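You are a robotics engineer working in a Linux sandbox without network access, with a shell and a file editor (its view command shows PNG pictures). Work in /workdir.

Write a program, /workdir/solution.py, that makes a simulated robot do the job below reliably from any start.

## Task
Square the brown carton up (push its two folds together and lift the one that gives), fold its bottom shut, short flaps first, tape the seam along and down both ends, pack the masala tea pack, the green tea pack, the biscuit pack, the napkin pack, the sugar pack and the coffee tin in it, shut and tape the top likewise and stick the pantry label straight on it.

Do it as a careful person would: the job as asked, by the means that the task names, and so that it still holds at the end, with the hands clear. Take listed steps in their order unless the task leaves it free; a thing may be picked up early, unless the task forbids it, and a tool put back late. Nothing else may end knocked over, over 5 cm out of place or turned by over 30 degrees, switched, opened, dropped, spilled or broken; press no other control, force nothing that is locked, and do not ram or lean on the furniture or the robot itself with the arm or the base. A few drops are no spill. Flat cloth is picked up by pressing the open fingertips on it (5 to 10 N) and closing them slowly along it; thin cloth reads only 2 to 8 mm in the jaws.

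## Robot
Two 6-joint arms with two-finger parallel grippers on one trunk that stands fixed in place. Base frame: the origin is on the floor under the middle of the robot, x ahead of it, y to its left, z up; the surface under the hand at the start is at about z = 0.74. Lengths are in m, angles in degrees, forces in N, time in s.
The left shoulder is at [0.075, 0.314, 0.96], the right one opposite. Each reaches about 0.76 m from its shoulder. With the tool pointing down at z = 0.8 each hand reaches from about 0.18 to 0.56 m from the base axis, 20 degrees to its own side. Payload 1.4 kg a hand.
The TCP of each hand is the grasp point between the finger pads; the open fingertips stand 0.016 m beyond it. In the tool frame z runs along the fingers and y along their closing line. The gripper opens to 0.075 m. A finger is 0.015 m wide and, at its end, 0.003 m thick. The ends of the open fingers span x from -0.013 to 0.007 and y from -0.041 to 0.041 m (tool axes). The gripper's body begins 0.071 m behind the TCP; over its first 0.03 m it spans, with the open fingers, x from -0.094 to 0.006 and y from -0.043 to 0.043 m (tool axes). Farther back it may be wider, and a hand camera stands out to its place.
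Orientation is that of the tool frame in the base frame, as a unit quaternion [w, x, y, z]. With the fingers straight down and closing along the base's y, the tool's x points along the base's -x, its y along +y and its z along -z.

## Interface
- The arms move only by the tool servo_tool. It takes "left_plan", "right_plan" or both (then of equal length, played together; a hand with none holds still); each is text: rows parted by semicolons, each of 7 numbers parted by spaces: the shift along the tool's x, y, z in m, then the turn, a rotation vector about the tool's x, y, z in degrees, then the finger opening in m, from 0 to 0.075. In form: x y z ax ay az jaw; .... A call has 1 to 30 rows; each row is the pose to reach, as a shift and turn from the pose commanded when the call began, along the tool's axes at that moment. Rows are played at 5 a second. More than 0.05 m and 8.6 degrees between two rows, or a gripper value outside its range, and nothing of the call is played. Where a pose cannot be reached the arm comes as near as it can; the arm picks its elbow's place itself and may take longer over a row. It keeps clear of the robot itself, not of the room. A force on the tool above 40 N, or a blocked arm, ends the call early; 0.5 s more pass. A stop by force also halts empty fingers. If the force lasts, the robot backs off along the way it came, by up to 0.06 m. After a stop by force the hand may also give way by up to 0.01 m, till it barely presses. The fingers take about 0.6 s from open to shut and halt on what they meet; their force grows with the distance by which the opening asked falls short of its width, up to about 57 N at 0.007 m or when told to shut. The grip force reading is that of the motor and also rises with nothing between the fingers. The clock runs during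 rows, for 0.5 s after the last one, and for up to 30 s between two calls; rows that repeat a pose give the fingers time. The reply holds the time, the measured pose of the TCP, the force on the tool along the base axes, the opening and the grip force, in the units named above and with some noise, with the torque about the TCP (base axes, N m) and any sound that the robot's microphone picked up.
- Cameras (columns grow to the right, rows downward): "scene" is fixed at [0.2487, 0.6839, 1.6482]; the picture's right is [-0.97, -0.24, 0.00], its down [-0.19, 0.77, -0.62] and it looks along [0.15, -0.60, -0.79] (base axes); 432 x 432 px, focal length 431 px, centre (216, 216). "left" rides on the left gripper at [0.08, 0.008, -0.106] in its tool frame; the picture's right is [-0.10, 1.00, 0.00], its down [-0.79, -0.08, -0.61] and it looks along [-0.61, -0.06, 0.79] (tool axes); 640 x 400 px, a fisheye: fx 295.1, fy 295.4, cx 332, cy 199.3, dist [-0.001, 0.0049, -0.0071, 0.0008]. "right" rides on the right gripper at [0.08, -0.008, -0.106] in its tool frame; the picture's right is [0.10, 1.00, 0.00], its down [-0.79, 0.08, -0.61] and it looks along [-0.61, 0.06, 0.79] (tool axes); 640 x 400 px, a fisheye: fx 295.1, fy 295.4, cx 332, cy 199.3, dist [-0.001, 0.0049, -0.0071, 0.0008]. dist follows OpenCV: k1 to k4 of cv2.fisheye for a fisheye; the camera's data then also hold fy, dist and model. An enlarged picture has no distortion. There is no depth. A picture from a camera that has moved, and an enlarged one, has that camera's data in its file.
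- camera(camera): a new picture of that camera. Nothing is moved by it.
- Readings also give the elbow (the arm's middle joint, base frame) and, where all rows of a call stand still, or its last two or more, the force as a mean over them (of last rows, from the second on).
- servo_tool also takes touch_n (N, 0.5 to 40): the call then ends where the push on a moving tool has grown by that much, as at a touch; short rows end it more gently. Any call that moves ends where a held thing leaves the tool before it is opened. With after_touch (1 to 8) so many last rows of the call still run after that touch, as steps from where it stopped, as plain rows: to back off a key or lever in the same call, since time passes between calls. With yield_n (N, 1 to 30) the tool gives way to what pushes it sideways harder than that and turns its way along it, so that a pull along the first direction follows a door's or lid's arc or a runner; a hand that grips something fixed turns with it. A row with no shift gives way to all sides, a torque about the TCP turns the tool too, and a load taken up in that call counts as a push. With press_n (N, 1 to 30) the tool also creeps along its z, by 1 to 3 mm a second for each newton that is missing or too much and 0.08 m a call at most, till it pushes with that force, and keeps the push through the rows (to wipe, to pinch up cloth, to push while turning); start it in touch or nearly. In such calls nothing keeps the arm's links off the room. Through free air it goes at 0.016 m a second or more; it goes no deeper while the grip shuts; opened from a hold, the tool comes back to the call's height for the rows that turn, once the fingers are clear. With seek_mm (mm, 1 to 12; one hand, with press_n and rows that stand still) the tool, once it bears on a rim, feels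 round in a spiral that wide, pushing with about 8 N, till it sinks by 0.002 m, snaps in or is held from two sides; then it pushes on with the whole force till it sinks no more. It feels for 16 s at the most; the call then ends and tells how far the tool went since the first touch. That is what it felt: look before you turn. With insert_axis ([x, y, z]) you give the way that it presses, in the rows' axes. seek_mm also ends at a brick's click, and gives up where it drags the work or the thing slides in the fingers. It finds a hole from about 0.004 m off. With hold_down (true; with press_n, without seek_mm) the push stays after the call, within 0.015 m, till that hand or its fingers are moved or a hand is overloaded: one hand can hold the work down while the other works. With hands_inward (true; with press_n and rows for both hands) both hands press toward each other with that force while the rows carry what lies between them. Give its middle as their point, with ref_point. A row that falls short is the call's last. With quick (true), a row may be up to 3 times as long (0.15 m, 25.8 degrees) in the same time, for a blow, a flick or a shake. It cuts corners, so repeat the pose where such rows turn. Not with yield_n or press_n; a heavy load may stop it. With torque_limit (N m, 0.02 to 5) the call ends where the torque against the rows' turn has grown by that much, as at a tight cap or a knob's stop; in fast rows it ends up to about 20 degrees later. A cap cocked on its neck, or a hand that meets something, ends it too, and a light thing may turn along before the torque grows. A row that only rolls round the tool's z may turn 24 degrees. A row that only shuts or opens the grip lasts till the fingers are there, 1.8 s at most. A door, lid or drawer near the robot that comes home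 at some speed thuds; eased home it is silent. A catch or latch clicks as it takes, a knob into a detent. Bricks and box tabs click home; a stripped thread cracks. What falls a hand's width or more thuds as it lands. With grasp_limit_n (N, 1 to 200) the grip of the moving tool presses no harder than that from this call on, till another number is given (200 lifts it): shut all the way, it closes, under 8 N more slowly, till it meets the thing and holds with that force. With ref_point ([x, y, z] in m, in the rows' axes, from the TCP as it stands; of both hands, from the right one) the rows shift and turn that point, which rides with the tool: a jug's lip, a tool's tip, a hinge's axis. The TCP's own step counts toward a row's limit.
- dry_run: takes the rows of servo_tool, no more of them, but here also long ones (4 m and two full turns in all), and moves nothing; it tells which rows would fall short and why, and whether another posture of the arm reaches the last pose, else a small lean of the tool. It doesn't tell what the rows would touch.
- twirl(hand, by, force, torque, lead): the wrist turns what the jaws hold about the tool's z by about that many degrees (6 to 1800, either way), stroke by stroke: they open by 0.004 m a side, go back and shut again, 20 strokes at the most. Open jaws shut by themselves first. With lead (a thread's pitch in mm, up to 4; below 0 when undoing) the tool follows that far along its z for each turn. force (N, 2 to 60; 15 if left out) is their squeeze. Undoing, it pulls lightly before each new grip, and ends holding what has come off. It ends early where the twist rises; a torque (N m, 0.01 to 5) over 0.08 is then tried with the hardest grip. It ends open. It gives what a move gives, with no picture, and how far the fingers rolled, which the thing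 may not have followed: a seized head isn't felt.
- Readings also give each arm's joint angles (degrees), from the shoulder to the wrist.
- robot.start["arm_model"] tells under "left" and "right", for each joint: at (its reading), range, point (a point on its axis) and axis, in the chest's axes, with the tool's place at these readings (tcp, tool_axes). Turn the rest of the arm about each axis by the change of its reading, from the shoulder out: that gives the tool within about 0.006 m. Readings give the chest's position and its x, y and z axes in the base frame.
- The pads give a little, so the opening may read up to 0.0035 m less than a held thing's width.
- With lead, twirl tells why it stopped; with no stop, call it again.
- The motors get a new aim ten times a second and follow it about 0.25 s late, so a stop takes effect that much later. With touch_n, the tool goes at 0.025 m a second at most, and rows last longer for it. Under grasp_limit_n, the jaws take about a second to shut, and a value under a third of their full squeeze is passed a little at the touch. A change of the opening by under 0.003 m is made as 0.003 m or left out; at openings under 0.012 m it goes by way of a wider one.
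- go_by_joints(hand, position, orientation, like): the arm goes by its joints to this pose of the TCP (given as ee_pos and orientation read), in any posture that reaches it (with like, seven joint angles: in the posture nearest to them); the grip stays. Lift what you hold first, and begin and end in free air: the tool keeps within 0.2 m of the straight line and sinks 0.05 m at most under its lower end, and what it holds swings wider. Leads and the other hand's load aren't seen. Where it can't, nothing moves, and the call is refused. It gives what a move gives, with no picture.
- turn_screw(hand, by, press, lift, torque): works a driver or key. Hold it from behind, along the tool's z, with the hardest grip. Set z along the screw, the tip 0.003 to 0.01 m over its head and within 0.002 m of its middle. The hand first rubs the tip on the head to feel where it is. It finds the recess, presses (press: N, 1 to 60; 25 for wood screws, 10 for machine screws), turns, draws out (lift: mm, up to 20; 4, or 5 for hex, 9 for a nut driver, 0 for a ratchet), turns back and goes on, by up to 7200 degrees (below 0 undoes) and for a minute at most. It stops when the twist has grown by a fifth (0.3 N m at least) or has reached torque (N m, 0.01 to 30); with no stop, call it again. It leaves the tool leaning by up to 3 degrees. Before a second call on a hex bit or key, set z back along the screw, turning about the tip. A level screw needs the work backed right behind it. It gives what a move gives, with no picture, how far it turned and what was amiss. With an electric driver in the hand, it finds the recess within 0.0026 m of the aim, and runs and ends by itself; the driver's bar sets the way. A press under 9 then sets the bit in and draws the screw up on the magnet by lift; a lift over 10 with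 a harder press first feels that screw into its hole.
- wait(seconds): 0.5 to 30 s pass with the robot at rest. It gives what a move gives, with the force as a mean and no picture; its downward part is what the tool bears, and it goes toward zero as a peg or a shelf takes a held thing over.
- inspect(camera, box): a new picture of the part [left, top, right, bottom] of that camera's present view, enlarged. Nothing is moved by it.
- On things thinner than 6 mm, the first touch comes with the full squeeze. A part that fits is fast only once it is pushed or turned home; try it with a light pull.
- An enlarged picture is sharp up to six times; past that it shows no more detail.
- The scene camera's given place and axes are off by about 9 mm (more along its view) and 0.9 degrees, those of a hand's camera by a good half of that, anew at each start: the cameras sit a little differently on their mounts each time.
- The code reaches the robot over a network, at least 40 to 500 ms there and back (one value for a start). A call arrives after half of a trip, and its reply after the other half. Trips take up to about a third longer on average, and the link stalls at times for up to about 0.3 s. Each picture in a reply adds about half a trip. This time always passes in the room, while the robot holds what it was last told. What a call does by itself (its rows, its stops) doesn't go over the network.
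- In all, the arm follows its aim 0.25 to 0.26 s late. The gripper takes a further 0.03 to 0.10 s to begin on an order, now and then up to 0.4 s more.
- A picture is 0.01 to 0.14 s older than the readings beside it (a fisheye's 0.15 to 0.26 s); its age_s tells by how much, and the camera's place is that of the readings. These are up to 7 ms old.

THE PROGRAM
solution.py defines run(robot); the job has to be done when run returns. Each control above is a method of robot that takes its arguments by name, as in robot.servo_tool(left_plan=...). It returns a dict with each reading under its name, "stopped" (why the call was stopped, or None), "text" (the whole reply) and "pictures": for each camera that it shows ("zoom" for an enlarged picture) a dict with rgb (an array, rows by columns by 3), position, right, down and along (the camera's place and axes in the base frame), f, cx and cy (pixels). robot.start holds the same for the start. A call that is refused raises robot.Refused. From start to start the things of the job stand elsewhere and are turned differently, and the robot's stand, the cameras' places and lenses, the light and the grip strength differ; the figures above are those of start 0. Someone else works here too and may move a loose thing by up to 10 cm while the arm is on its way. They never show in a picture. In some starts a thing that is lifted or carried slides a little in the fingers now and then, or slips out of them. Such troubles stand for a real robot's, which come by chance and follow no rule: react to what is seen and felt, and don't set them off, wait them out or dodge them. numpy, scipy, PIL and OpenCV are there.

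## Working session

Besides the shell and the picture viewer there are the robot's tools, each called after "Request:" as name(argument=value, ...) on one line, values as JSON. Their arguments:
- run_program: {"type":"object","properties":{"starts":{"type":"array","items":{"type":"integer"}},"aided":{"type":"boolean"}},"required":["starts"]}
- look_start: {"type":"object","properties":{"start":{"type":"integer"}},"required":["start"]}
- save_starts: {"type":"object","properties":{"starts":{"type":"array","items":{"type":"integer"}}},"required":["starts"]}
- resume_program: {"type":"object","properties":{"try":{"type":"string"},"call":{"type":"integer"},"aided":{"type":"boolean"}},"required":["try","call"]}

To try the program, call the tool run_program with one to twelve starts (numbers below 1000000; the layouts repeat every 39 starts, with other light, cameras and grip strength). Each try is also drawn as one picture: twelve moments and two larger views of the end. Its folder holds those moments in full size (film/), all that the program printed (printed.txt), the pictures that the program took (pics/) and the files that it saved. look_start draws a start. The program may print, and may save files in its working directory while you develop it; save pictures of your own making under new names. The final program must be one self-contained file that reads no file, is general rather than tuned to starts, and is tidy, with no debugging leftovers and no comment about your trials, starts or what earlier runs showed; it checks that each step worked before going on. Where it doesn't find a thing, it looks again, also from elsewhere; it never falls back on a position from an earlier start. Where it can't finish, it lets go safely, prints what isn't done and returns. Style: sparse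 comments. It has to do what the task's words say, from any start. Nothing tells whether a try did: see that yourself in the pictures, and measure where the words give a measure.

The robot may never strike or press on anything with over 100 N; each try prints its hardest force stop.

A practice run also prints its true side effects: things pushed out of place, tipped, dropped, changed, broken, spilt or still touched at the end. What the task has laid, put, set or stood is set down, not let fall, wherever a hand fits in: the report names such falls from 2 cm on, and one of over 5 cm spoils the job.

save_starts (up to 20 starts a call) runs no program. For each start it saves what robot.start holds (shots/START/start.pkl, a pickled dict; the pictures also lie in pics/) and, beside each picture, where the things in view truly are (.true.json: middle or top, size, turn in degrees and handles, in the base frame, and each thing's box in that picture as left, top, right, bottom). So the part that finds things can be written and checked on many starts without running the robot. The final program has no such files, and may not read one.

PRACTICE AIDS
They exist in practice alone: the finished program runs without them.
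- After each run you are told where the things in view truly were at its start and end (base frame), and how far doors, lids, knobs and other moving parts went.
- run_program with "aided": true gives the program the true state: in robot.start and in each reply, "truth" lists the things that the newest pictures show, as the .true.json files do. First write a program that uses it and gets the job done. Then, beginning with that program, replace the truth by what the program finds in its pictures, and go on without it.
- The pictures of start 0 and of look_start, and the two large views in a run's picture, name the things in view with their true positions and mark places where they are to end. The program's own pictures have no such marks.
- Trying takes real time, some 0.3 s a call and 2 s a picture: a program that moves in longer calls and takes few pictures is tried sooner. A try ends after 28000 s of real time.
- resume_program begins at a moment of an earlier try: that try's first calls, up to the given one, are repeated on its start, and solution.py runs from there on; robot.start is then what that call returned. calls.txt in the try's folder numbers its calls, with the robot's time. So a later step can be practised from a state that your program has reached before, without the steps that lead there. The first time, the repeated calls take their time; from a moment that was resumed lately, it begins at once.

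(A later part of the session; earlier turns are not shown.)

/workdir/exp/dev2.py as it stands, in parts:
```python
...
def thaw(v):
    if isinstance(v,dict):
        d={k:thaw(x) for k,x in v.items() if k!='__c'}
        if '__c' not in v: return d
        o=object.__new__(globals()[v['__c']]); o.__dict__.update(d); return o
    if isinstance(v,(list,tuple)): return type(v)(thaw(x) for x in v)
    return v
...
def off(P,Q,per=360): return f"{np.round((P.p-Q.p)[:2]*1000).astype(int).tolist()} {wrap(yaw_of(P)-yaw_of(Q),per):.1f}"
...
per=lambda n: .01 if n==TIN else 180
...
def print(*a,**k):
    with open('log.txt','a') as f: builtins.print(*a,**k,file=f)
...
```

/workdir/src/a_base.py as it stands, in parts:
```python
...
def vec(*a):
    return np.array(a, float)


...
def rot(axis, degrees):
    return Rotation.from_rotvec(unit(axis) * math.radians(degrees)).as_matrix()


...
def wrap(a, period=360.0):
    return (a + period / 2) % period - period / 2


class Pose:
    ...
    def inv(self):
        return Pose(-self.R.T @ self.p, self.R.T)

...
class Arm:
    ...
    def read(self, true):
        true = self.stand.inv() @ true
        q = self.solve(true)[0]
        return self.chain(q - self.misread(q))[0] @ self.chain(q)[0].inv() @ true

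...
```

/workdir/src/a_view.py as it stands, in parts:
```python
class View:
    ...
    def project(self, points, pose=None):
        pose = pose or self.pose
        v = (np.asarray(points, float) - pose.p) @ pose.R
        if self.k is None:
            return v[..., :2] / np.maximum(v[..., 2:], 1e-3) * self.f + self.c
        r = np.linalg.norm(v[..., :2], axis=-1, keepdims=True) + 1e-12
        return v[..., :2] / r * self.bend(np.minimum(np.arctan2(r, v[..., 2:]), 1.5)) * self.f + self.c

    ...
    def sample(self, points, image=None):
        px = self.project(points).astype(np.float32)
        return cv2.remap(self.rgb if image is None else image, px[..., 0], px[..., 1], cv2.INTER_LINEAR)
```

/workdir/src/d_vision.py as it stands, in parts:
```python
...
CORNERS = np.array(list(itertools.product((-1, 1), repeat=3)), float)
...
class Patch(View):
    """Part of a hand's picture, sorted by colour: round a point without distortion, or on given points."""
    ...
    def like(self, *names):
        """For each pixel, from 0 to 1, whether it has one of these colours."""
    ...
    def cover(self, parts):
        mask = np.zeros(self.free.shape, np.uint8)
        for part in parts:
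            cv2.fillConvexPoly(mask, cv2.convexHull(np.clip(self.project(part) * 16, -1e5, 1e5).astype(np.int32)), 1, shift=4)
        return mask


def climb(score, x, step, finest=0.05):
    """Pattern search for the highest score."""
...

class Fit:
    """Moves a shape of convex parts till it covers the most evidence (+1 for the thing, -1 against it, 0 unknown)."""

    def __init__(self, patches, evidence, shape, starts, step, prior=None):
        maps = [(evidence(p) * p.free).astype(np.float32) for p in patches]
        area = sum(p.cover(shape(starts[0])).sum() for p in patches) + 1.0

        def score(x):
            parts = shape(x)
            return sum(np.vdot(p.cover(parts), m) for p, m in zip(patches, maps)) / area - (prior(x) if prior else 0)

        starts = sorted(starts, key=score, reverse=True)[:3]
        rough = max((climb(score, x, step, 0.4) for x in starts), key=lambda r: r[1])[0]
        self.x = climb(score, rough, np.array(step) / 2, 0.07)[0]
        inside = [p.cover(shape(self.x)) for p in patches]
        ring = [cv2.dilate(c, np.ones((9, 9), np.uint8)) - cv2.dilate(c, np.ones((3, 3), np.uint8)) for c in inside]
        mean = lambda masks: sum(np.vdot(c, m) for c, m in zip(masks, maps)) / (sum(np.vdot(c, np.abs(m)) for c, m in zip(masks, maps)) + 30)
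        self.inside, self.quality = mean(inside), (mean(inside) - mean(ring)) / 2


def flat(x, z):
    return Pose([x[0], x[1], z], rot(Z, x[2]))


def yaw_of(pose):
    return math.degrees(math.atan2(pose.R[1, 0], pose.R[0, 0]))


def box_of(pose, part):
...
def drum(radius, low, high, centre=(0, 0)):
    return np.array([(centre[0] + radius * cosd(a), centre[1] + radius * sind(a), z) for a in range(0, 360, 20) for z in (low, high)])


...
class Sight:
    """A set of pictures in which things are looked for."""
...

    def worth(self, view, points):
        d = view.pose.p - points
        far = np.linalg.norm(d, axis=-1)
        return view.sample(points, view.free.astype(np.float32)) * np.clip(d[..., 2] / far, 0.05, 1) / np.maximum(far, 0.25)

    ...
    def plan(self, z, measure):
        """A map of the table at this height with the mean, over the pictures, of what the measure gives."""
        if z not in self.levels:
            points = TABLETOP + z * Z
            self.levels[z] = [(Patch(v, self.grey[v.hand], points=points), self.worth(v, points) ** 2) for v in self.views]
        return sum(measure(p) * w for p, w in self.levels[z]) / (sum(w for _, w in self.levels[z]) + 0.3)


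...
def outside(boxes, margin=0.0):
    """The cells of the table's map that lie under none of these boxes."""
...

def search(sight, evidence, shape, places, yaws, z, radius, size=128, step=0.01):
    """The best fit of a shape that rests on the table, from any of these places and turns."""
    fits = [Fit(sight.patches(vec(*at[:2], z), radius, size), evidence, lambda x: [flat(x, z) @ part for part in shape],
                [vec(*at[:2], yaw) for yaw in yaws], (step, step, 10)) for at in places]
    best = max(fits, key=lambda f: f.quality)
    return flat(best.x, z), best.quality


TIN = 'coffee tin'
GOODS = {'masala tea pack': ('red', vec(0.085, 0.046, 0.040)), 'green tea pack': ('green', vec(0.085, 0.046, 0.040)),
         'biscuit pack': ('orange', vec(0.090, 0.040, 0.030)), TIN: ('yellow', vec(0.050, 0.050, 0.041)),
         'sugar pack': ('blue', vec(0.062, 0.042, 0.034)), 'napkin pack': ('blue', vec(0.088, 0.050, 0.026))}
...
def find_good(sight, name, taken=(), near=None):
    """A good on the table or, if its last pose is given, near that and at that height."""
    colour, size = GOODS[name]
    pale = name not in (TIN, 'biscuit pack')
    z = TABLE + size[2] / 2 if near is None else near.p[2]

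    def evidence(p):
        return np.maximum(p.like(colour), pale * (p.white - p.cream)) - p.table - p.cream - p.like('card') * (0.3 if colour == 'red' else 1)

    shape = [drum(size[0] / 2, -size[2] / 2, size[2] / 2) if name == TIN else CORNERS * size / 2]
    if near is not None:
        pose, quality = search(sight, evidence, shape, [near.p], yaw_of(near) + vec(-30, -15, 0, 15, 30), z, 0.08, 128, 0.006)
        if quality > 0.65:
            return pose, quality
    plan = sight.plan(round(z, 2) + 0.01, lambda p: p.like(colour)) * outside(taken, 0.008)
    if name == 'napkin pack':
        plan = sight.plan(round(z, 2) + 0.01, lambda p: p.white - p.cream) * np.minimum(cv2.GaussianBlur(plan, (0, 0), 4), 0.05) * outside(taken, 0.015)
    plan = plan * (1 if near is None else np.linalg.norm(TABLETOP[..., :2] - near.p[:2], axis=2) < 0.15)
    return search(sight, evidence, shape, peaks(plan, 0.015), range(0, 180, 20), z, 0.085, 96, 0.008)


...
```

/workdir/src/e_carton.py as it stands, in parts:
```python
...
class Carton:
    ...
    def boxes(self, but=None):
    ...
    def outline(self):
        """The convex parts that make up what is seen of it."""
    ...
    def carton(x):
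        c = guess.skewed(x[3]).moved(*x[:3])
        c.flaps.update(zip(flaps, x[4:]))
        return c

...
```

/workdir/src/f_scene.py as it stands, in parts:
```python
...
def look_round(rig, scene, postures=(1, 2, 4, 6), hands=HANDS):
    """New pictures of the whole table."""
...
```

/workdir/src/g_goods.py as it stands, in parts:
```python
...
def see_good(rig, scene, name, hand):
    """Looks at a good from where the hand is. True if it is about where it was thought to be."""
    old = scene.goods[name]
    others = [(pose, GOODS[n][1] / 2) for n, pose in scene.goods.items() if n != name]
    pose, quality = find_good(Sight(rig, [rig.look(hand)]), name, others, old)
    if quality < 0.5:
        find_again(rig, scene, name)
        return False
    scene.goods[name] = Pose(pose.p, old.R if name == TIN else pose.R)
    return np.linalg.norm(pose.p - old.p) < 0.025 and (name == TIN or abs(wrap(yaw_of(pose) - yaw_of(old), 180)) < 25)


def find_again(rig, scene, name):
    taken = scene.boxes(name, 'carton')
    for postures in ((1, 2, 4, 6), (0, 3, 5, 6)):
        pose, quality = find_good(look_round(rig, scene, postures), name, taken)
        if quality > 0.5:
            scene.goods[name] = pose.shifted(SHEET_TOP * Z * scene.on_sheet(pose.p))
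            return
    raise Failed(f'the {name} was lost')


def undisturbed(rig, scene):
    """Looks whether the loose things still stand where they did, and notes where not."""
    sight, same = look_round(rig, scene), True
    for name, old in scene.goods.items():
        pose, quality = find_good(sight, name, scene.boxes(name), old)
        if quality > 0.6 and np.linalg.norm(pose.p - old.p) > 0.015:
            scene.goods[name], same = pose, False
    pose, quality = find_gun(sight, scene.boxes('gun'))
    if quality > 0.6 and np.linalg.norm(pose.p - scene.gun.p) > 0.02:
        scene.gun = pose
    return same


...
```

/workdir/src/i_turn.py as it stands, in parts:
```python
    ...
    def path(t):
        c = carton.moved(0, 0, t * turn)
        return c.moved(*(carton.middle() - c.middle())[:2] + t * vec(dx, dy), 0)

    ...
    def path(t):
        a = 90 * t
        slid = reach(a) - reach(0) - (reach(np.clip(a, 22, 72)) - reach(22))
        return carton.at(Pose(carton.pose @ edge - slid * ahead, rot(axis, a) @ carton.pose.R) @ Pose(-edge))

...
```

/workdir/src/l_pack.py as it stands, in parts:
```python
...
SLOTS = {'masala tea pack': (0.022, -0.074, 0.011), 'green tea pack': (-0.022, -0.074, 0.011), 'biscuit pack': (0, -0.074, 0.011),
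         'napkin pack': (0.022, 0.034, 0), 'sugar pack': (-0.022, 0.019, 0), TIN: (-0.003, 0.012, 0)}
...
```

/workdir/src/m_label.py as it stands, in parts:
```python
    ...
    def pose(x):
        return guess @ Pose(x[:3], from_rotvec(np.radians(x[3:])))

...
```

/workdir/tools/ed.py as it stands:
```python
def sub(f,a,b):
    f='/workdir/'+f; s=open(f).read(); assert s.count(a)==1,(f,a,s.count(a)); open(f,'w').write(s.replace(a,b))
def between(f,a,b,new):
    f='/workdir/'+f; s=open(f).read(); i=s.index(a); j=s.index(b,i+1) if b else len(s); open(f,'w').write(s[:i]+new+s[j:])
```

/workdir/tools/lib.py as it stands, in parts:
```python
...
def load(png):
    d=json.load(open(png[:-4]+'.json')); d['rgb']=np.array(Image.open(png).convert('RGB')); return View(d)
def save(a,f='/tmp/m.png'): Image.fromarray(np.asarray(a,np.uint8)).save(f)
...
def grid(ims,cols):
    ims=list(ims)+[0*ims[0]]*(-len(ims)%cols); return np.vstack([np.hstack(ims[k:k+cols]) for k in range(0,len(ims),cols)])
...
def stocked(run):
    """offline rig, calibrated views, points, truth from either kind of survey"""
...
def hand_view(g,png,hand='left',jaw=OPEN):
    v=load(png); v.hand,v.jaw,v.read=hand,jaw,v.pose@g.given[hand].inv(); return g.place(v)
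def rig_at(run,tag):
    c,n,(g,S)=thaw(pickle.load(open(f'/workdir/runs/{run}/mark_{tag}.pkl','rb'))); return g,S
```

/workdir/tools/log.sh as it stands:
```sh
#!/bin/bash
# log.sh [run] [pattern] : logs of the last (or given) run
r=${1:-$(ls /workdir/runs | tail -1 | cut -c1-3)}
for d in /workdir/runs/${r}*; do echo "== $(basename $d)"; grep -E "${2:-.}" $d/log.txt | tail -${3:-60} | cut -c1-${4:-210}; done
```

```bash
cd /workdir; tools/log.sh 101 "pick|set|pushed|BLOCK|stow|Fail|STOP" 60 240 | sed 's/ rv .*//; s/ tilt0//g'
```

```text
== 101_start18
t1101 c497 pick mas left (-20, 0.0, 0) True w 0.0451 inhand [-8, 0, 13] believed [-2, 0, 15] 
t1128 c510 pick mas left (30, -0.021, 0) True w 0.0451 inhand [-20, 5, 25] believed [-22, 0, 27] 
  set [ 0.002 -0.011 -0.001] in[29, -81] h4 yaw1 tilt6 l F[0, 1, 0] w0.0451 M [0.34, -0.003, 0.792]
  pushed [-0.005 -0.002  0.003] in[63, -81] h-1 yaw-0 l F[-2, 2, 1] w0.0003 M [0.342, -0.004, 0.792]
t1162 c530 stow mas True mas in[63, -81] h-1 yaw-0 
t1186 c542 pick gre left (30, -0.021, 0) True w 0.0451 inhand [-26, 1, 26] believed [-24, 0, 25] 
  set [-0.003 -0.01  -0.001] in[-23, -72] h3 yaw-1 tilt6 l F[-2, 2, 0] w0.0451 M [0.342, -0.004, 0.792]
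  pushed [ 0.005 -0.001  0.002] in[-60, -74] h-1 yaw1 l F[2, -2, 1] w0.0 M [0.342, -0.004, 0.792]
t1217 c561 stow gre True mas in[63, -81] h-1 yaw-0 | gre in[-60, -74] h-1 yaw1 
t1242 c573 pick bis left (0, 0.0, 0) True w 0.0385 inhand [-9, -2, 9] believed [-3, 0, 9] 
t1266 c586 pick bis left (30, -0.021, 0) True w 0.0385 inhand [-15, 5, 16] believed [-25, 0, 21] 
  set [-0.002 -0.009 -0.002] in[3, -71] h-1 yaw1 l F[-1, 2, 1] w0.0385 M [0.342, -0.004, 0.793]
t1284 c597 stow bis True mas in[62, -81] h-1 yaw-0 | gre in[-59, -74] h-1 yaw1 | bis in[4, -71] h-1 yaw1 
[('w', 'r=f(*a,**k); s=say(r,*a,**k)'), ('see_good', 'find_again(rig, scene, name)'), ('find_again', "raise Failed(f'the {name} was lost')")] Failed('the napkin pack was lost')
```

```bash
cd /workdir; tools/log.sh 101 "see_good" 4 240; cat > tools/t_lost.py <<'E'
exec(open('/workdir/tools/lib.py').read())
run,markrun,name=sys.argv[1:4]
g,S=rig_at(markrun,'upright')
fs=sorted(glob.glob(f'runs/{run}/pics/*_left.png')+glob.glob(f'runs/{run}/pics/*_right.png'))[-17:]
vs=[hand_view(g,f,'left' if 'left' in f else 'right') for f in fs]; print([f[-13:-4] for f in fs])
ims=[]
for sub in (vs[1:9],vs[9:]):
    s=Sight(g,sub); z=.76
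    print(find_good(s,name,S.boxes(name,'carton')))
    rgb=np.dstack([s.plan(z,lambda p:p.rgb[...,k]) for k in range(3)])
    e=np.dstack([s.plan(z,f)*255 for f in (lambda p:p.cream,lambda p:p.white,lambda p:p.like('blue'))])*outside(S.boxes(name,'carton'),.015)[...,None]
    ims+=[cv2.resize(a[::-1,::-1][20:,:150].astype(np.uint8),None,fx=2,fy=2) for a in (rgb,e)]
p=Patch(vs[0],g.grey['left'],S.goods[name].p,.1,272); print(find_good(Sight(g,vs[:1]),name,(),S.goods[name]))
save(grid(ims+[np.pad(a.astype(np.uint8),((0,0),(0,28),(0,0))) for a in (p.rgb,np.dstack([p.cream,p.white,p.like('blue')])*255)],4))
E
python3 tools/t_lost.py 101_start18 095_start18 'napkin pack'
```

```text
== 101_start18
t1177 c537 see_good gre True err [-2, -1] 1.2 
t1233 c568 see_good bis True err [-2, -6] 0.1 
t1257 c581 see_good bis True err [-6, -11] -0.9 
[('w', 'r=f(*a,**k); s=say(r,*a,**k)'), ('see_good', 'find_again(rig, scene, name)'), ('find_again', "raise Failed(f'the {name} was lost')")] Failed('the napkin pack was lost')
['/660_left', '661_right', '/664_left', '/667_left', '/669_left', '/671_left', '/673_left', '675_right', '677_right', '679_right', '681_right', '/683_left', '/685_left', '/688_left', '690_right', '692_right', '694_right']
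([0.347, 0.2585, 0.753] x[-0.51, 0.86, 0.0] z[0.0, 0.0, 1.0], np.float32(0.421597))
([0.5912, -0.2714, 0.753] x[0.88, -0.48, 0.0] z[0.0, 0.0, 1.0], np.float32(0.4846886))
([0.3555, 0.2489, 0.753] x[-0.7, 0.71, 0.0] z[0.0, 0.0, 1.0], np.float32(0.60815763))
```

View /tmp/m.png

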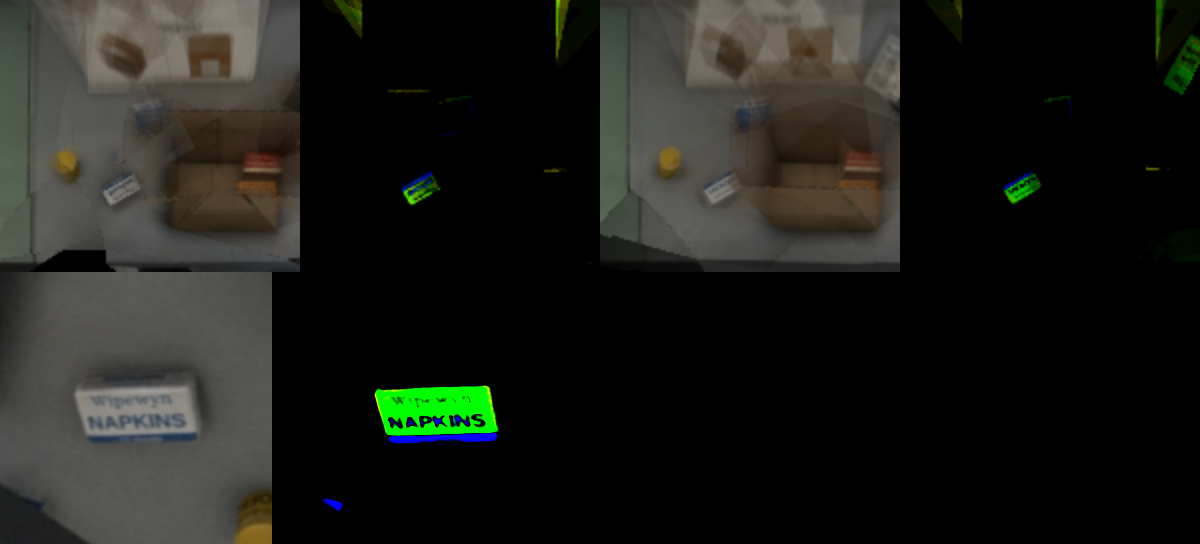

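```bash
cd /workdir; ls runs/095_start10/pics | sed -n '1,9p;200,206p' | tr '\n' ' '; echo; cat tools/t_goods.py; head -c 600 runs/095_start10/calls.txt; echo; ls runs | wc -l; du -sh runs; df -h . | tail -1; ls runs/*/stock.pkl | sed 's/runs.//; s/.stock.pkl//' | tr '\n' ' '
```

```text
000_left.json 000_left.png 000_right.json 000_right.png 000_scene.json 000_scene.png 005_left.json 005_left.png 008_left.json 565_left.png 566_right.json 566_right.png 570_left.json 570_left.png 585_left.json 585_left.png 
exec(open('/workdir/tools/lib.py').read())
for run in sys.argv[1:]:
    g,views,pts,T=stocked(run); S=Scene(g,views,pts)
    e={n:(P.p-T[n]['centre'])[:2]*1000 for n,P in S.goods.items()}; m=np.median(list(e.values()),0)
    print(run,*[f"{n[:3]}{np.round(e[n]-m).astype(int).tolist()}{0 if n==TIN else wrap(yaw_of(P)-T[n]['yaw'],180):.0f}" for n,P in S.goods.items()])
1 2.4 s servo_tool
2 5.8 s servo_tool
3 9.8 s servo_tool
4 9.9 s camera
5 11.9 s servo_tool
6 12.0 s camera
7 13.6 s servo_tool
8 13.7 s camera
9 17.9 s servo_tool
10 18.0 s camera
11 21.9 s servo_tool
12 21.9 s camera
13 25.2 s servo_tool
14 25.3 s camera
15 27.9 s servo_tool
16 28.0 s camera
17 32.0 s servo_tool
18 32.1 s camera
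19 34.1 s servo_tool
20 34.2 s camera
21 35.9 s servo_tool
22 35.9 s camera
23 40.2 s servo_tool
24 40.3 s camera
25 44.2 s servo_tool
26 44.3 s camera
27 47.5 s servo_tool
28 47.6 s camera
29 50.5 s servo_tool
30 50.6 s camera
31 59.5 s servo_tool
32 59.6 s camera
3
126
9.4G	runs
/dev/vda        252G   11G   71G  14% /
075_start22 075_start9 076_start1 076_start22 076_start26 076_start9 077_start1 077_start22 077_start26 077_start9 094_start10 094_start12 094_start18 094_start4 094_start5 094_start7 095_start10 095_start12 095_start18 095_start25 095_start30 095_start4 095_start5 095_start7 
```

```bash
cd /workdir; cat > tools/t_find.py <<'E'
exec(open('/workdir/tools/lib.py').read())
import time
runs=sys.argv[1:] or ['077_start1','077_start22','077_start26','077_start9','095_start10','095_start12','095_start18','095_start25','095_start30','095_start4','095_start5','095_start7']
rng=np.random.default_rng(0); one={n:[] for n in GOODS}; many={n:[] for n in GOODS}; absent={n:[] for n in GOODS}
t0=time.time()
for run in runs:
    g,views,pts,T=stocked(run); _,S=rig_at(run,'stock')
    tr={n:Pose(T[n]['centre'],rot(Z,T[n]['yaw'])) for n in GOODS}
    m=np.median([S.goods[n].p-tr[n].p for n in GOODS],0)*(1,1,0)
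    err=lambda n,P,q:(run,1000*np.linalg.norm((P.p-tr[n].p-m)[:2]),0 if n==TIN else abs(wrap(yaw_of(P)-yaw_of(tr[n]),180)),q)
    s=Sight(g,[views[k+j] for j in (0,7) for k in (1,2,4,6)])
    for n in GOODS:
        many[n].append(err(n,*find_good(s,n,S.boxes(n))))
        absent[n].append(find_good(s,n,S.boxes()+[(tr[n],vec(.06,.06,.02))])[1])
        near=sorted([v for v in views if v.sample((tr[n]@(CORNERS*GOODS[n][1]/2))[None],v.free.astype(np.float32)).min()>.5],key=lambda v:np.linalg.norm(v.pose.p-tr[n].p))[:2]
        for v in near:
            if np.linalg.norm(v.pose.p-tr[n].p)<.36:
                guess=Pose(tr[n].p+m+np.r_[rng.normal(size=2)*.006,0],rot(Z,rng.normal()*5)@tr[n].R)
                one[n].append(err(n,*find_good(Sight(g,[v]),n,S.boxes(n,'carton'),guess)))
for tag,D in (('many',many),('one',one)):
    for n,L in D.items():
        a=np.array([l[1:] for l in L]); print(tag,n[:3],len(L),'mm',np.percentile(a[:,0],(50,90,100)).round(),'deg',np.percentile(a[:,1],(50,90,100)).round(),'q',np.percentile(a[:,2],(0,10,50)).round(2),[(l[0][9:],round(l[1]),round(float(l[3]),2)) for l in L if l[1]>12 or l[3]<.5][:6],'absent',np.sort(absent[n])[-2:].round(2) if tag=='many' else '')
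g,S=rig_at('095_start18','upright')
for f,n,P in (('098_start18/pics/638_left.png','biscuit pack',flat((.45,.24,90),.755)),('101_start18/pics/664_left.png','napkin pack',S.goods['napkin pack'])):
    P,q=find_good(Sight(g,[hand_view(g,'runs/'+f)]),n,(),P); print(n,P.p.round(3),round(yaw_of(P)),q)
print(time.time()-t0)
E
python3 tools/t_find.py
```

```text
many mas 12 mm [2. 3. 8.] deg [1. 3. 3.] q [0.86 0.88 0.93] [] absent [0.61 0.64]
many gre 12 mm [2. 3. 4.] deg [2. 2. 2.] q [0.84 0.85 0.89] [] absent [0.35 0.4 ]
many bis 12 mm [4. 5. 5.] deg [1. 5. 5.] q [0.75 0.81 0.85] [] absent [0.71 0.73]
many cof 12 mm [2. 6. 7.] deg [0. 0. 0.] q [0.92 0.93 0.93] [] absent [0.91 0.93]
many sug 12 mm [ 2.  6. 84.] deg [2. 5. 7.] q [0.81 0.82 0.86] [('25', 84, 0.87)] absent [0.87 0.89]
many nap 12 mm [ 5. 15. 21.] deg [ 3. 10. 13.] q [0.59 0.59 0.64] [('9', 13, 0.68), ('10', 21, 0.66), ('25', 15, 0.63), ('30', 14, 0.59)] absent [0.48 0.7 ]
one mas 8 mm [4. 6. 7.] deg [3. 4. 6.] q [0.77 0.86 0.92] [] absent 
one gre 6 mm [3. 6. 6.] deg [2. 3. 3.] q [0.81 0.85 0.89] [] absent 
one bis 2 mm [3. 4. 4.] deg [2. 2. 2.] q [0.83 0.83 0.83] [] absent 
one cof 9 mm [ 3.  8. 10.] deg [0. 0. 0.] q [0.9  0.91 0.93] [] absent 
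one sug 11 mm [ 4. 10. 12.] deg [3. 5. 6.] q [0.77 0.83 0.85] [('18', 12, 0.77)] absent 
one nap 9 mm [ 8. 20. 25.] deg [ 4. 12. 15.] q [0.53 0.55 0.58] [('1', 19, 0.66), ('10', 25, 0.57), ('12', 16, 0.6), ('7', 16, 0.58)] absent 
biscuit pack [0.455 0.228 0.755] 97 0.65228695
napkin pack [0.347 0.249 0.753] 119 0.40726632
62.298487424850464
```

```bash
cd /workdir; cp src/d_vision.py /tmp/d_vision_old.py; python3 - <<'E'
exec(open('tools/ed.py').read())
between('src/d_vision.py','class Fit:','def flat(','''class Fit:
    """Moves a shape of convex parts till it covers the most evidence (+1 for the thing, -1 against it, 0 unknown).
    With a doubt, only the first part minds evidence against it that is stronger than that."""

    def __init__(self, patches, evidence, shape, starts, step, prior=None, doubt=None):
        maps = [(evidence(p) * p.free).astype(np.float32) for p in patches]
        area = sum(p.cover(shape(starts[0])).sum() for p in patches) + 1.0
        layers = [(p, m, None) for p, m in zip(patches, maps)]
        if doubt:
            layers = [layer for p, m, _ in layers for layer in ((p, np.maximum(m, -doubt), None), (p, np.minimum(m + doubt, 0), 1))]

        def score(x):
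            parts = shape(x)
            return sum(np.vdot(p.cover(parts[:n]), m) for p, m, n in layers) / area - (prior(x) if prior else 0)

        def mean(pairs):
            return sum(np.vdot(c, m) for c, m in pairs) / (sum(np.vdot(c, np.abs(m)) for c, m in pairs) + 30)

        starts = sorted(starts, key=score, reverse=True)[:3]
        rough = max((climb(score, x, step, 0.4) for x in starts), key=lambda r: r[1])[0]
        self.x = climb(score, rough, np.array(step) / 2, 0.07)[0]
        parts = shape(self.x)
        rings = [cv2.dilate(c, np.ones((9, 9), np.uint8)) - cv2.dilate(c, np.ones((3, 3), np.uint8)) for c in (p.cover(parts) for p in patches)]
        self.inside = mean([(p.cover(parts[:n]), m) for p, m, n in layers])
        self.quality = (self.inside - mean(list(zip(rings, maps)))) / 2


''')
sub('src/d_vision.py',"radius, size=128, step=0.01):","radius, size=128, step=0.01, doubt=None):")
sub('src/d_vision.py',"(step, step, 10)) for at in places]","(step, step, 10), doubt=doubt) for at in places]")
sub('src/d_vision.py',"""        return np.maximum(p.like(colour), pale * (p.white - p.cream)) - p.table - p.cream - p.like('card') * (0.3 if colour == 'red' else 1)

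    shape = [drum(size[0] / 2, -size[2] / 2, size[2] / 2) if name == TIN else CORNERS * size / 2]
""","""        own = np.maximum(p.like(colour), pale * (p.white - p.cream))
        return cv2.morphologyEx(own - p.table - p.cream - p.like('card') * (0.3 if colour == 'red' else 1), cv2.MORPH_CLOSE, np.ones((KK, KK)))

    body = drum(size[0] / 2, -size[2] / 2, size[2] / 2) if name == TIN else CORNERS * size / 2
    shape = [body[1::2], body]
""")
sub('src/d_vision.py',"z, 0.08, 128, 0.006)","z, 0.08, 128, 0.006, DD)")
sub('src/d_vision.py',"z, 0.085, 96, 0.008)","z, 0.085, 96, 0.008, DD)")
E
for a in "3 0.1" "5 0.1"; do set -- $a; (sed "2i KK,DD=$1,$2" tools/t_find.py > /tmp/tf$1$2.py; python3 /tmp/tf$1$2.py > /tmp/o$1$2.txt) & done; wait; cat /tmp/o30.1.txt /tmp/o50.1.txt | cut -c1-190
```

```text
many mas 12 mm [2. 3. 5.] deg [1. 2. 5.] q [0.91 0.94 0.97] [] absent [0.77 0.77]
many gre 12 mm [3. 5. 6.] deg [1. 2. 3.] q [0.9  0.94 0.95] [] absent [0.35 0.46]
many bis 12 mm [3. 4. 7.] deg [1. 2. 3.] q [0.9  0.93 0.97] [] absent [0.83 0.84]
many cof 12 mm [2. 8. 9.] deg [0. 0. 0.] q [0.95 0.96 0.97] [] absent [0.97 0.97]
many sug 12 mm [ 3.  6. 85.] deg [1. 3. 3.] q [0.86 0.92 0.94] [('25', 85, 0.94)] absent [0.89 0.93]
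many nap 12 mm [3. 7. 7.] deg [1. 1. 1.] q [0.83 0.84 0.86] [] absent [0.5  0.86]
one mas 8 mm [4. 8. 9.] deg [2. 3. 3.] q [0.78 0.89 0.96] [] absent 
one gre 6 mm [3. 6. 7.] deg [1. 1. 2.] q [0.83 0.89 0.96] [] absent 
one bis 2 mm [7. 8. 8.] deg [3. 3. 3.] q [0.94 0.94 0.94] [] absent 
one cof 9 mm [ 3. 10. 11.] deg [0. 0. 0.] q [0.94 0.95 0.95] [] absent 
one sug 11 mm [ 5. 14. 19.] deg [1. 3. 5.] q [0.92 0.93 0.94] [('12', 14, 0.93), ('18', 19, 0.93)] absent 
one nap 9 mm [ 4.  7. 11.] deg [2. 3. 4.] q [0.83 0.83 0.86] [] absent 
biscuit pack [0.452 0.238 0.755] 92 0.8344331
napkin pack [0.345 0.261 0.753] -63 0.6074413
34.79150676727295
many mas 12 mm [2. 4. 5.] deg [1. 1. 3.] q [0.92 0.94 0.97] [] absent [0.75 0.78]
many gre 12 mm [3. 5. 6.] deg [1. 3. 4.] q [0.91 0.93 0.96] [] absent [0.36 0.37]
many bis 12 mm [3. 5. 7.] deg [1. 2. 3.] q [0.92 0.94 0.97] [] absent [0.83 0.87]
many cof 12 mm [2. 7. 8.] deg [0. 0. 0.] q [0.95 0.96 0.97] [] absent [0.97 0.98]
many sug 12 mm [ 3.  6. 85.] deg [1. 3. 3.] q [0.87 0.92 0.94] [('25', 85, 0.94)] absent [0.89 0.94]
many nap 12 mm [4. 7. 8.] deg [1. 3. 4.] q [0.84 0.85 0.87] [] absent [0.49 0.86]
one mas 8 mm [ 4.  8. 10.] deg [2. 3. 3.] q [0.82 0.9  0.96] [] absent 
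one gre 6 mm [3. 7. 8.] deg [1. 1. 1.] q [0.8  0.88 0.96] [] absent 
one bis 2 mm [6. 6. 6.] deg [3. 3. 3.] q [0.95 0.95 0.96] [] absent 
one cof 9 mm [ 3. 10. 11.] deg [0. 0. 0.] q [0.95 0.95 0.95] [] absent 
one sug 11 mm [ 5. 12. 18.] deg [1. 3. 5.] q [0.91 0.93 0.95] [('12', 12, 0.94), ('18', 18, 0.93)] absent 
one nap 9 mm [ 5.  8. 12.] deg [2. 2. 4.] q [0.84 0.84 0.87] [] absent 
biscuit pack [0.452 0.238 0.755] 92 0.89787066
napkin pack [0.346 0.257 0.753] 120 0.727602
35.02532625198364
```

```bash
cd /workdir; sed -i 's/np.ones((KK, KK))/np.ones((5, 5))/; s/, DD)/, 0.1)/; s/if quality > 0.65:\n            return pose/X/' src/d_vision.py; python3 - <<'E'
exec(open('tools/ed.py').read())
sub('src/d_vision.py',"""        if quality > 0.65:
            return pose, quality
    plan""","""        if quality > 0.78:
            return pose, quality
    plan""")
sub('src/g_goods.py',"    if quality < 0.5:\n        find_again","    if quality < 0.55:\n        find_again")
sub('src/g_goods.py',"        if quality > 0.5:\n            scene.goods[name] = pose.sh","        if quality > 0.55:\n            scene.goods[name] = pose.sh")
sub('src/g_goods.py',"if quality > 0.6 and np.linalg.norm(pose.p - old.p) > 0.015","if quality > 0.7 and np.linalg.norm(pose.p - old.p) > 0.015")
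E
python3 tools/t_lost.py 095_start10 095_start10 'napkin pack'; tools/log.sh 095_start10 "nap" 6 200
```

```text
['/606_left', '607_right', '/610_left', '/613_left', '/615_left', '/617_left', '/619_left', '621_right', '623_right', '625_right', '627_right', '/629_left', '/631_left', '/633_left', '635_right', '638_right', '640_right']
([0.6292, 0.1465, 0.753] x[0.91, 0.41, 0.0] z[0.0, 0.0, 1.0], np.float32(0.28657842))
([0.8054, -0.1996, 0.753] x[0.22, 0.97, 0.0] z[0.0, 0.0, 1.0], np.float32(0.21467738))
([0.614, 0.1437, 0.753] x[0.92, 0.39, 0.0] z[0.0, 0.0, 1.0], np.float32(0.8433961))
== 095_start10
label [2, 9] 0.9 | gun [5, 6] 0.7 | sheet [1, 5] 1.2 | mas [-3, 3] 1.0 | gre [-6, 3] -0.1 | bis [1, 7] 1.5 | cof [-4, 5] -0.0 | sug [-4, 6] 2.4 | nap [17, 13] -1.7
label [2, 9] 0.9 | gun [5, 6] 0.7 | sheet [1, 5] 1.2 | mas [-3, 3] 1.0 | gre [-6, 3] -0.1 | bis [1, 7] 1.5 | cof [-4, 5] -0.0 | sug [-4, 6] 2.4 | nap [-2, 7] -0.7
label [2, 9] 0.9 | gun [5, 6] 0.7 | sheet [-1, -1] 1.3 | mas [-3, 3] 1.0 | gre [-6, 3] -0.1 | bis [1, 7] 1.5 | cof [-4, 5] -0.0 | sug [-4, 6] 2.4 | nap [15, 14] 0.7
label [2, 9] 0.9 | gun [5, 6] 0.7 | sheet [-1, -1] 1.3 | mas [-3, 3] 1.0 | gre [-6, 3] -0.1 | bis [1, 7] 1.5 | cof [-4, 5] -0.0 | sug [-4, 6] 2.4 | nap [15, 14] 0.7
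  cut a24 tcp[-89, -28, -10] true[12, 153, 81] C[382, -43, 927] F [1, 4, 0] snap 
[('w', 'r=f(*a,**k); s=say(r,*a,**k)'), ('see_good', 'find_again(rig, scene, name)'), ('find_again', "raise Failed(f'the {name} was lost')")] Failed('the napkin pack was lost')
```

View /tmp/m.png

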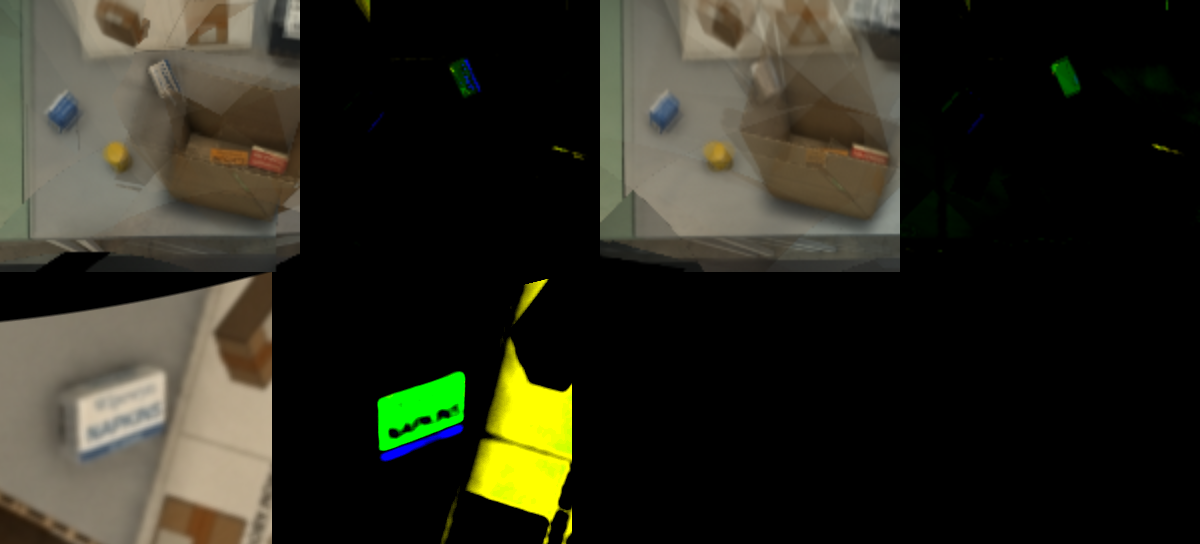

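```bash
cd /workdir; for d in runs/09[45]_*; do echo "$(basename $d) picks $(grep -c ' pick ' $d/log.txt) false: $(grep -E ' (pick|put|stow) .*False' $d/log.txt | cut -d' ' -f1,3,4,9-12 | tr '\n' ';' | cut -c1-300)"; done; cat src/a_view.py
```

```text
094_start10 picks 0 false: 
094_start12 picks 1 false: 
094_start18 picks 2 false: 
094_start4 picks 5 false: t414 pick mas False w 0.0733 inhand;
094_start5 picks 2 false: 
094_start7 picks 1 false: 
095_start10 picks 4 false: 
095_start12 picks 1 false: 
095_start18 picks 11 false: 
095_start25 picks 12 false: 
095_start30 picks 14 false: t1414 pick nap False w 0.075 inhand;
095_start4 picks 4 false: 
095_start5 picks 13 false: t1502 pick nap False w 0.0745 inhand;t1518 pick nap False w 0.0745 inhand;t1519 pick nap False w 0.0745 inhand;
095_start7 picks 13 false: t1141 pick mas False w 0.075 inhand;t1147 pick mas False w 0.075 inhand;t1152 pick mas False w 0.063 inhand;t1176 pick mas False w 0.075 inhand;


class View:
    """A picture and the camera that took it."""

    def __init__(self, picture):
        self.rgb = np.ascontiguousarray(picture['rgb'][..., :3])
        self.pose = Pose(picture['position'], frame(picture['along'], x=picture['right']))
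        self.f = vec(picture['f'], picture.get('fy', picture['f']))
        self.c = vec(picture['cx'], picture['cy'])
        self.k = np.array(picture['dist'], float) if picture.get('model') == 'fisheye' else None

    def bend(self, t):
        s = t * t
        return t * (1 + s * (self.k[0] + s * (self.k[1] + s * (self.k[2] + s * self.k[3]))))

    def project(self, points, pose=None):
        pose = pose or self.pose
        v = (np.asarray(points, float) - pose.p) @ pose.R
        if self.k is None:
            return v[..., :2] / np.maximum(v[..., 2:], 1e-3) * self.f + self.c
        r = np.linalg.norm(v[..., :2], axis=-1, keepdims=True) + 1e-12
        return v[..., :2] / r * self.bend(np.minimum(np.arctan2(r, v[..., 2:]), 1.5)) * self.f + self.c

    def rays(self, pixels):
        m = (np.asarray(pixels, float) - self.c) / self.f
        if self.k is None:
            v = np.concatenate([m, np.ones_like(m[..., :1])], -1)
            return v / np.linalg.norm(v, axis=-1, keepdims=True) @ self.pose.R.T
        r = np.linalg.norm(m, axis=-1, keepdims=True) + 1e-12
        t = r.copy()
        for _ in range(6):
            t += r - self.bend(t)
        return np.concatenate([m / r * np.sin(t), np.cos(t)], -1) @ self.pose.R.T

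    def on_level(self, pixels, z):
        d = self.rays(pixels)
        return self.pose.p + d * ((z - self.pose.p[2]) / np.minimum(d[..., 2:], -1e-3))

    def sample(self, points, image=None):
        px = self.project(points).astype(np.float32)
        return cv2.remap(self.rgb if image is None else image, px[..., 0], px[..., 1], cv2.INTER_LINEAR)
```

```bash
cd /workdir; python3 - <<'E'
exec(open('tools/ed.py').read())
sub('src/d_vision.py',"    def worth(self",'''    def blank(self, parts):
        """Leaves out of the pictures what these convex shapes hide."""
        for view, part in itertools.product(self.views, parts):
            hull = cv2.convexHull(view.project(np.linspace(part[:, None], part[None], 5).reshape(-1, 3)).astype(np.int32))
            view.free = cv2.fillConvexPoly(view.free.astype(np.uint8), hull, 0) > 0

    def worth(self''')
sub('src/g_goods.py',"""        pose, quality = find_good(look_round(rig, scene, postures), name, taken)
""","""        sight = look_round(rig, scene, postures)
        sight.blank(scene.carton.outline() if scene.carton else [])
        pose, quality = find_good(sight, name, taken)
""")
E
sed -i 's/    s=Sight(g,sub); z=.76/    s=Sight(g,sub); z=.76; s.blank(S.carton.outline())/' tools/t_lost.py; python3 tools/t_lost.py 095_start10 095_start10 'napkin pack' | cut -c1-120;  python3 tools/t_lost.py 101_start18 095_start18 'napkin pack' | cut -c1-120
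cat > tools/t_in.py <<'E'
exec(open('/workdir/tools/lib.py').read())
for run in sys.argv[1:]:
  o=[]
  for name in SLOTS:
    f=f'/workdir/runs/{run}/views_in_{name[:3]}.pkl'
    if not os.path.exists(f): continue
    (v,S),T,grey,now=thaw(pickle.load(open(f,'rb')))
    class G: pass
    G.grey=grey; P,q=find_good(Sight(G,v),name,(),S.goods[name]); t=now.get(name)
    o.append(f"{name[:3]} q{q:.2f} {np.round(1000*(S.carton.pose.inv()@P.p)[:2]).astype(int).tolist()} err {t and off(P,Pose(t['centre'],rot(Z,t['yaw'])),per(name))}")
  print(run,' | '.join(o))
E
python3 tools/t_in.py 097_start18 098_start18 101_start18
```

```text
['/606_left', '607_right', '/610_left', '/613_left', '/615_left', '/617_left', '/619_left', '621_right', '623_right', '6
([0.6152, 0.1471, 0.753] x[0.89, 0.45, 0.0] z[0.0, 0.0, 1.0], np.float32(0.74800193))
([0.8054, -0.1996, 0.753] x[0.22, 0.97, 0.0] z[0.0, 0.0, 1.0], np.float32(0.21467738))
([0.614, 0.1437, 0.753] x[0.92, 0.39, 0.0] z[0.0, 0.0, 1.0], np.float32(0.8433961))
['/660_left', '661_right', '/664_left', '/667_left', '/669_left', '/671_left', '/673_left', '675_right', '677_right', '6
([0.3423, 0.258, 0.753] x[-0.48, 0.87, 0.0] z[0.0, 0.0, 1.0], np.float32(0.8114579))
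([0.351, 0.2471, 0.753] x[-0.56, 0.83, 0.0] z[0.0, 0.0, 1.0], np.float32(0.7979977))
([0.3463, 0.2522, 0.753] x[-0.49, 0.87, 0.0] z[0.0, 0.0, 1.0], np.float32(0.87679803))
097_start18 mas q0.05 [92, -84] err [23, -5] -88.5 | gre q0.91 [-63, -92] err [-11, -12] -4.3 | bis q0.06 [15, -207] err [4, -133] 66.0 | nap q0.38 [44, 36] err [-24, -2] -36.3 | sug q0.89 [-1, 19] err [-1, -9] -1.7
098_start18 mas q0.07 [75, -78] err [4, 2] 4.9 | gre q0.91 [-62, -85] err [-9, -5] -3.6 | bis q0.53 [10, -94] err [0, -24] 7.3 | nap q0.36 [40, 31] err [-28, -5] -38.1 | sug q0.90 [-13, 13] err [-3, -10] -5.2
101_start18 mas q0.09 [78, -100] err [10, -18] -1.3 | gre q0.90 [-62, -84] err [-8, -6] -1.7 | bis q0.21 [12, -194] err [2, -124] -84.8
```

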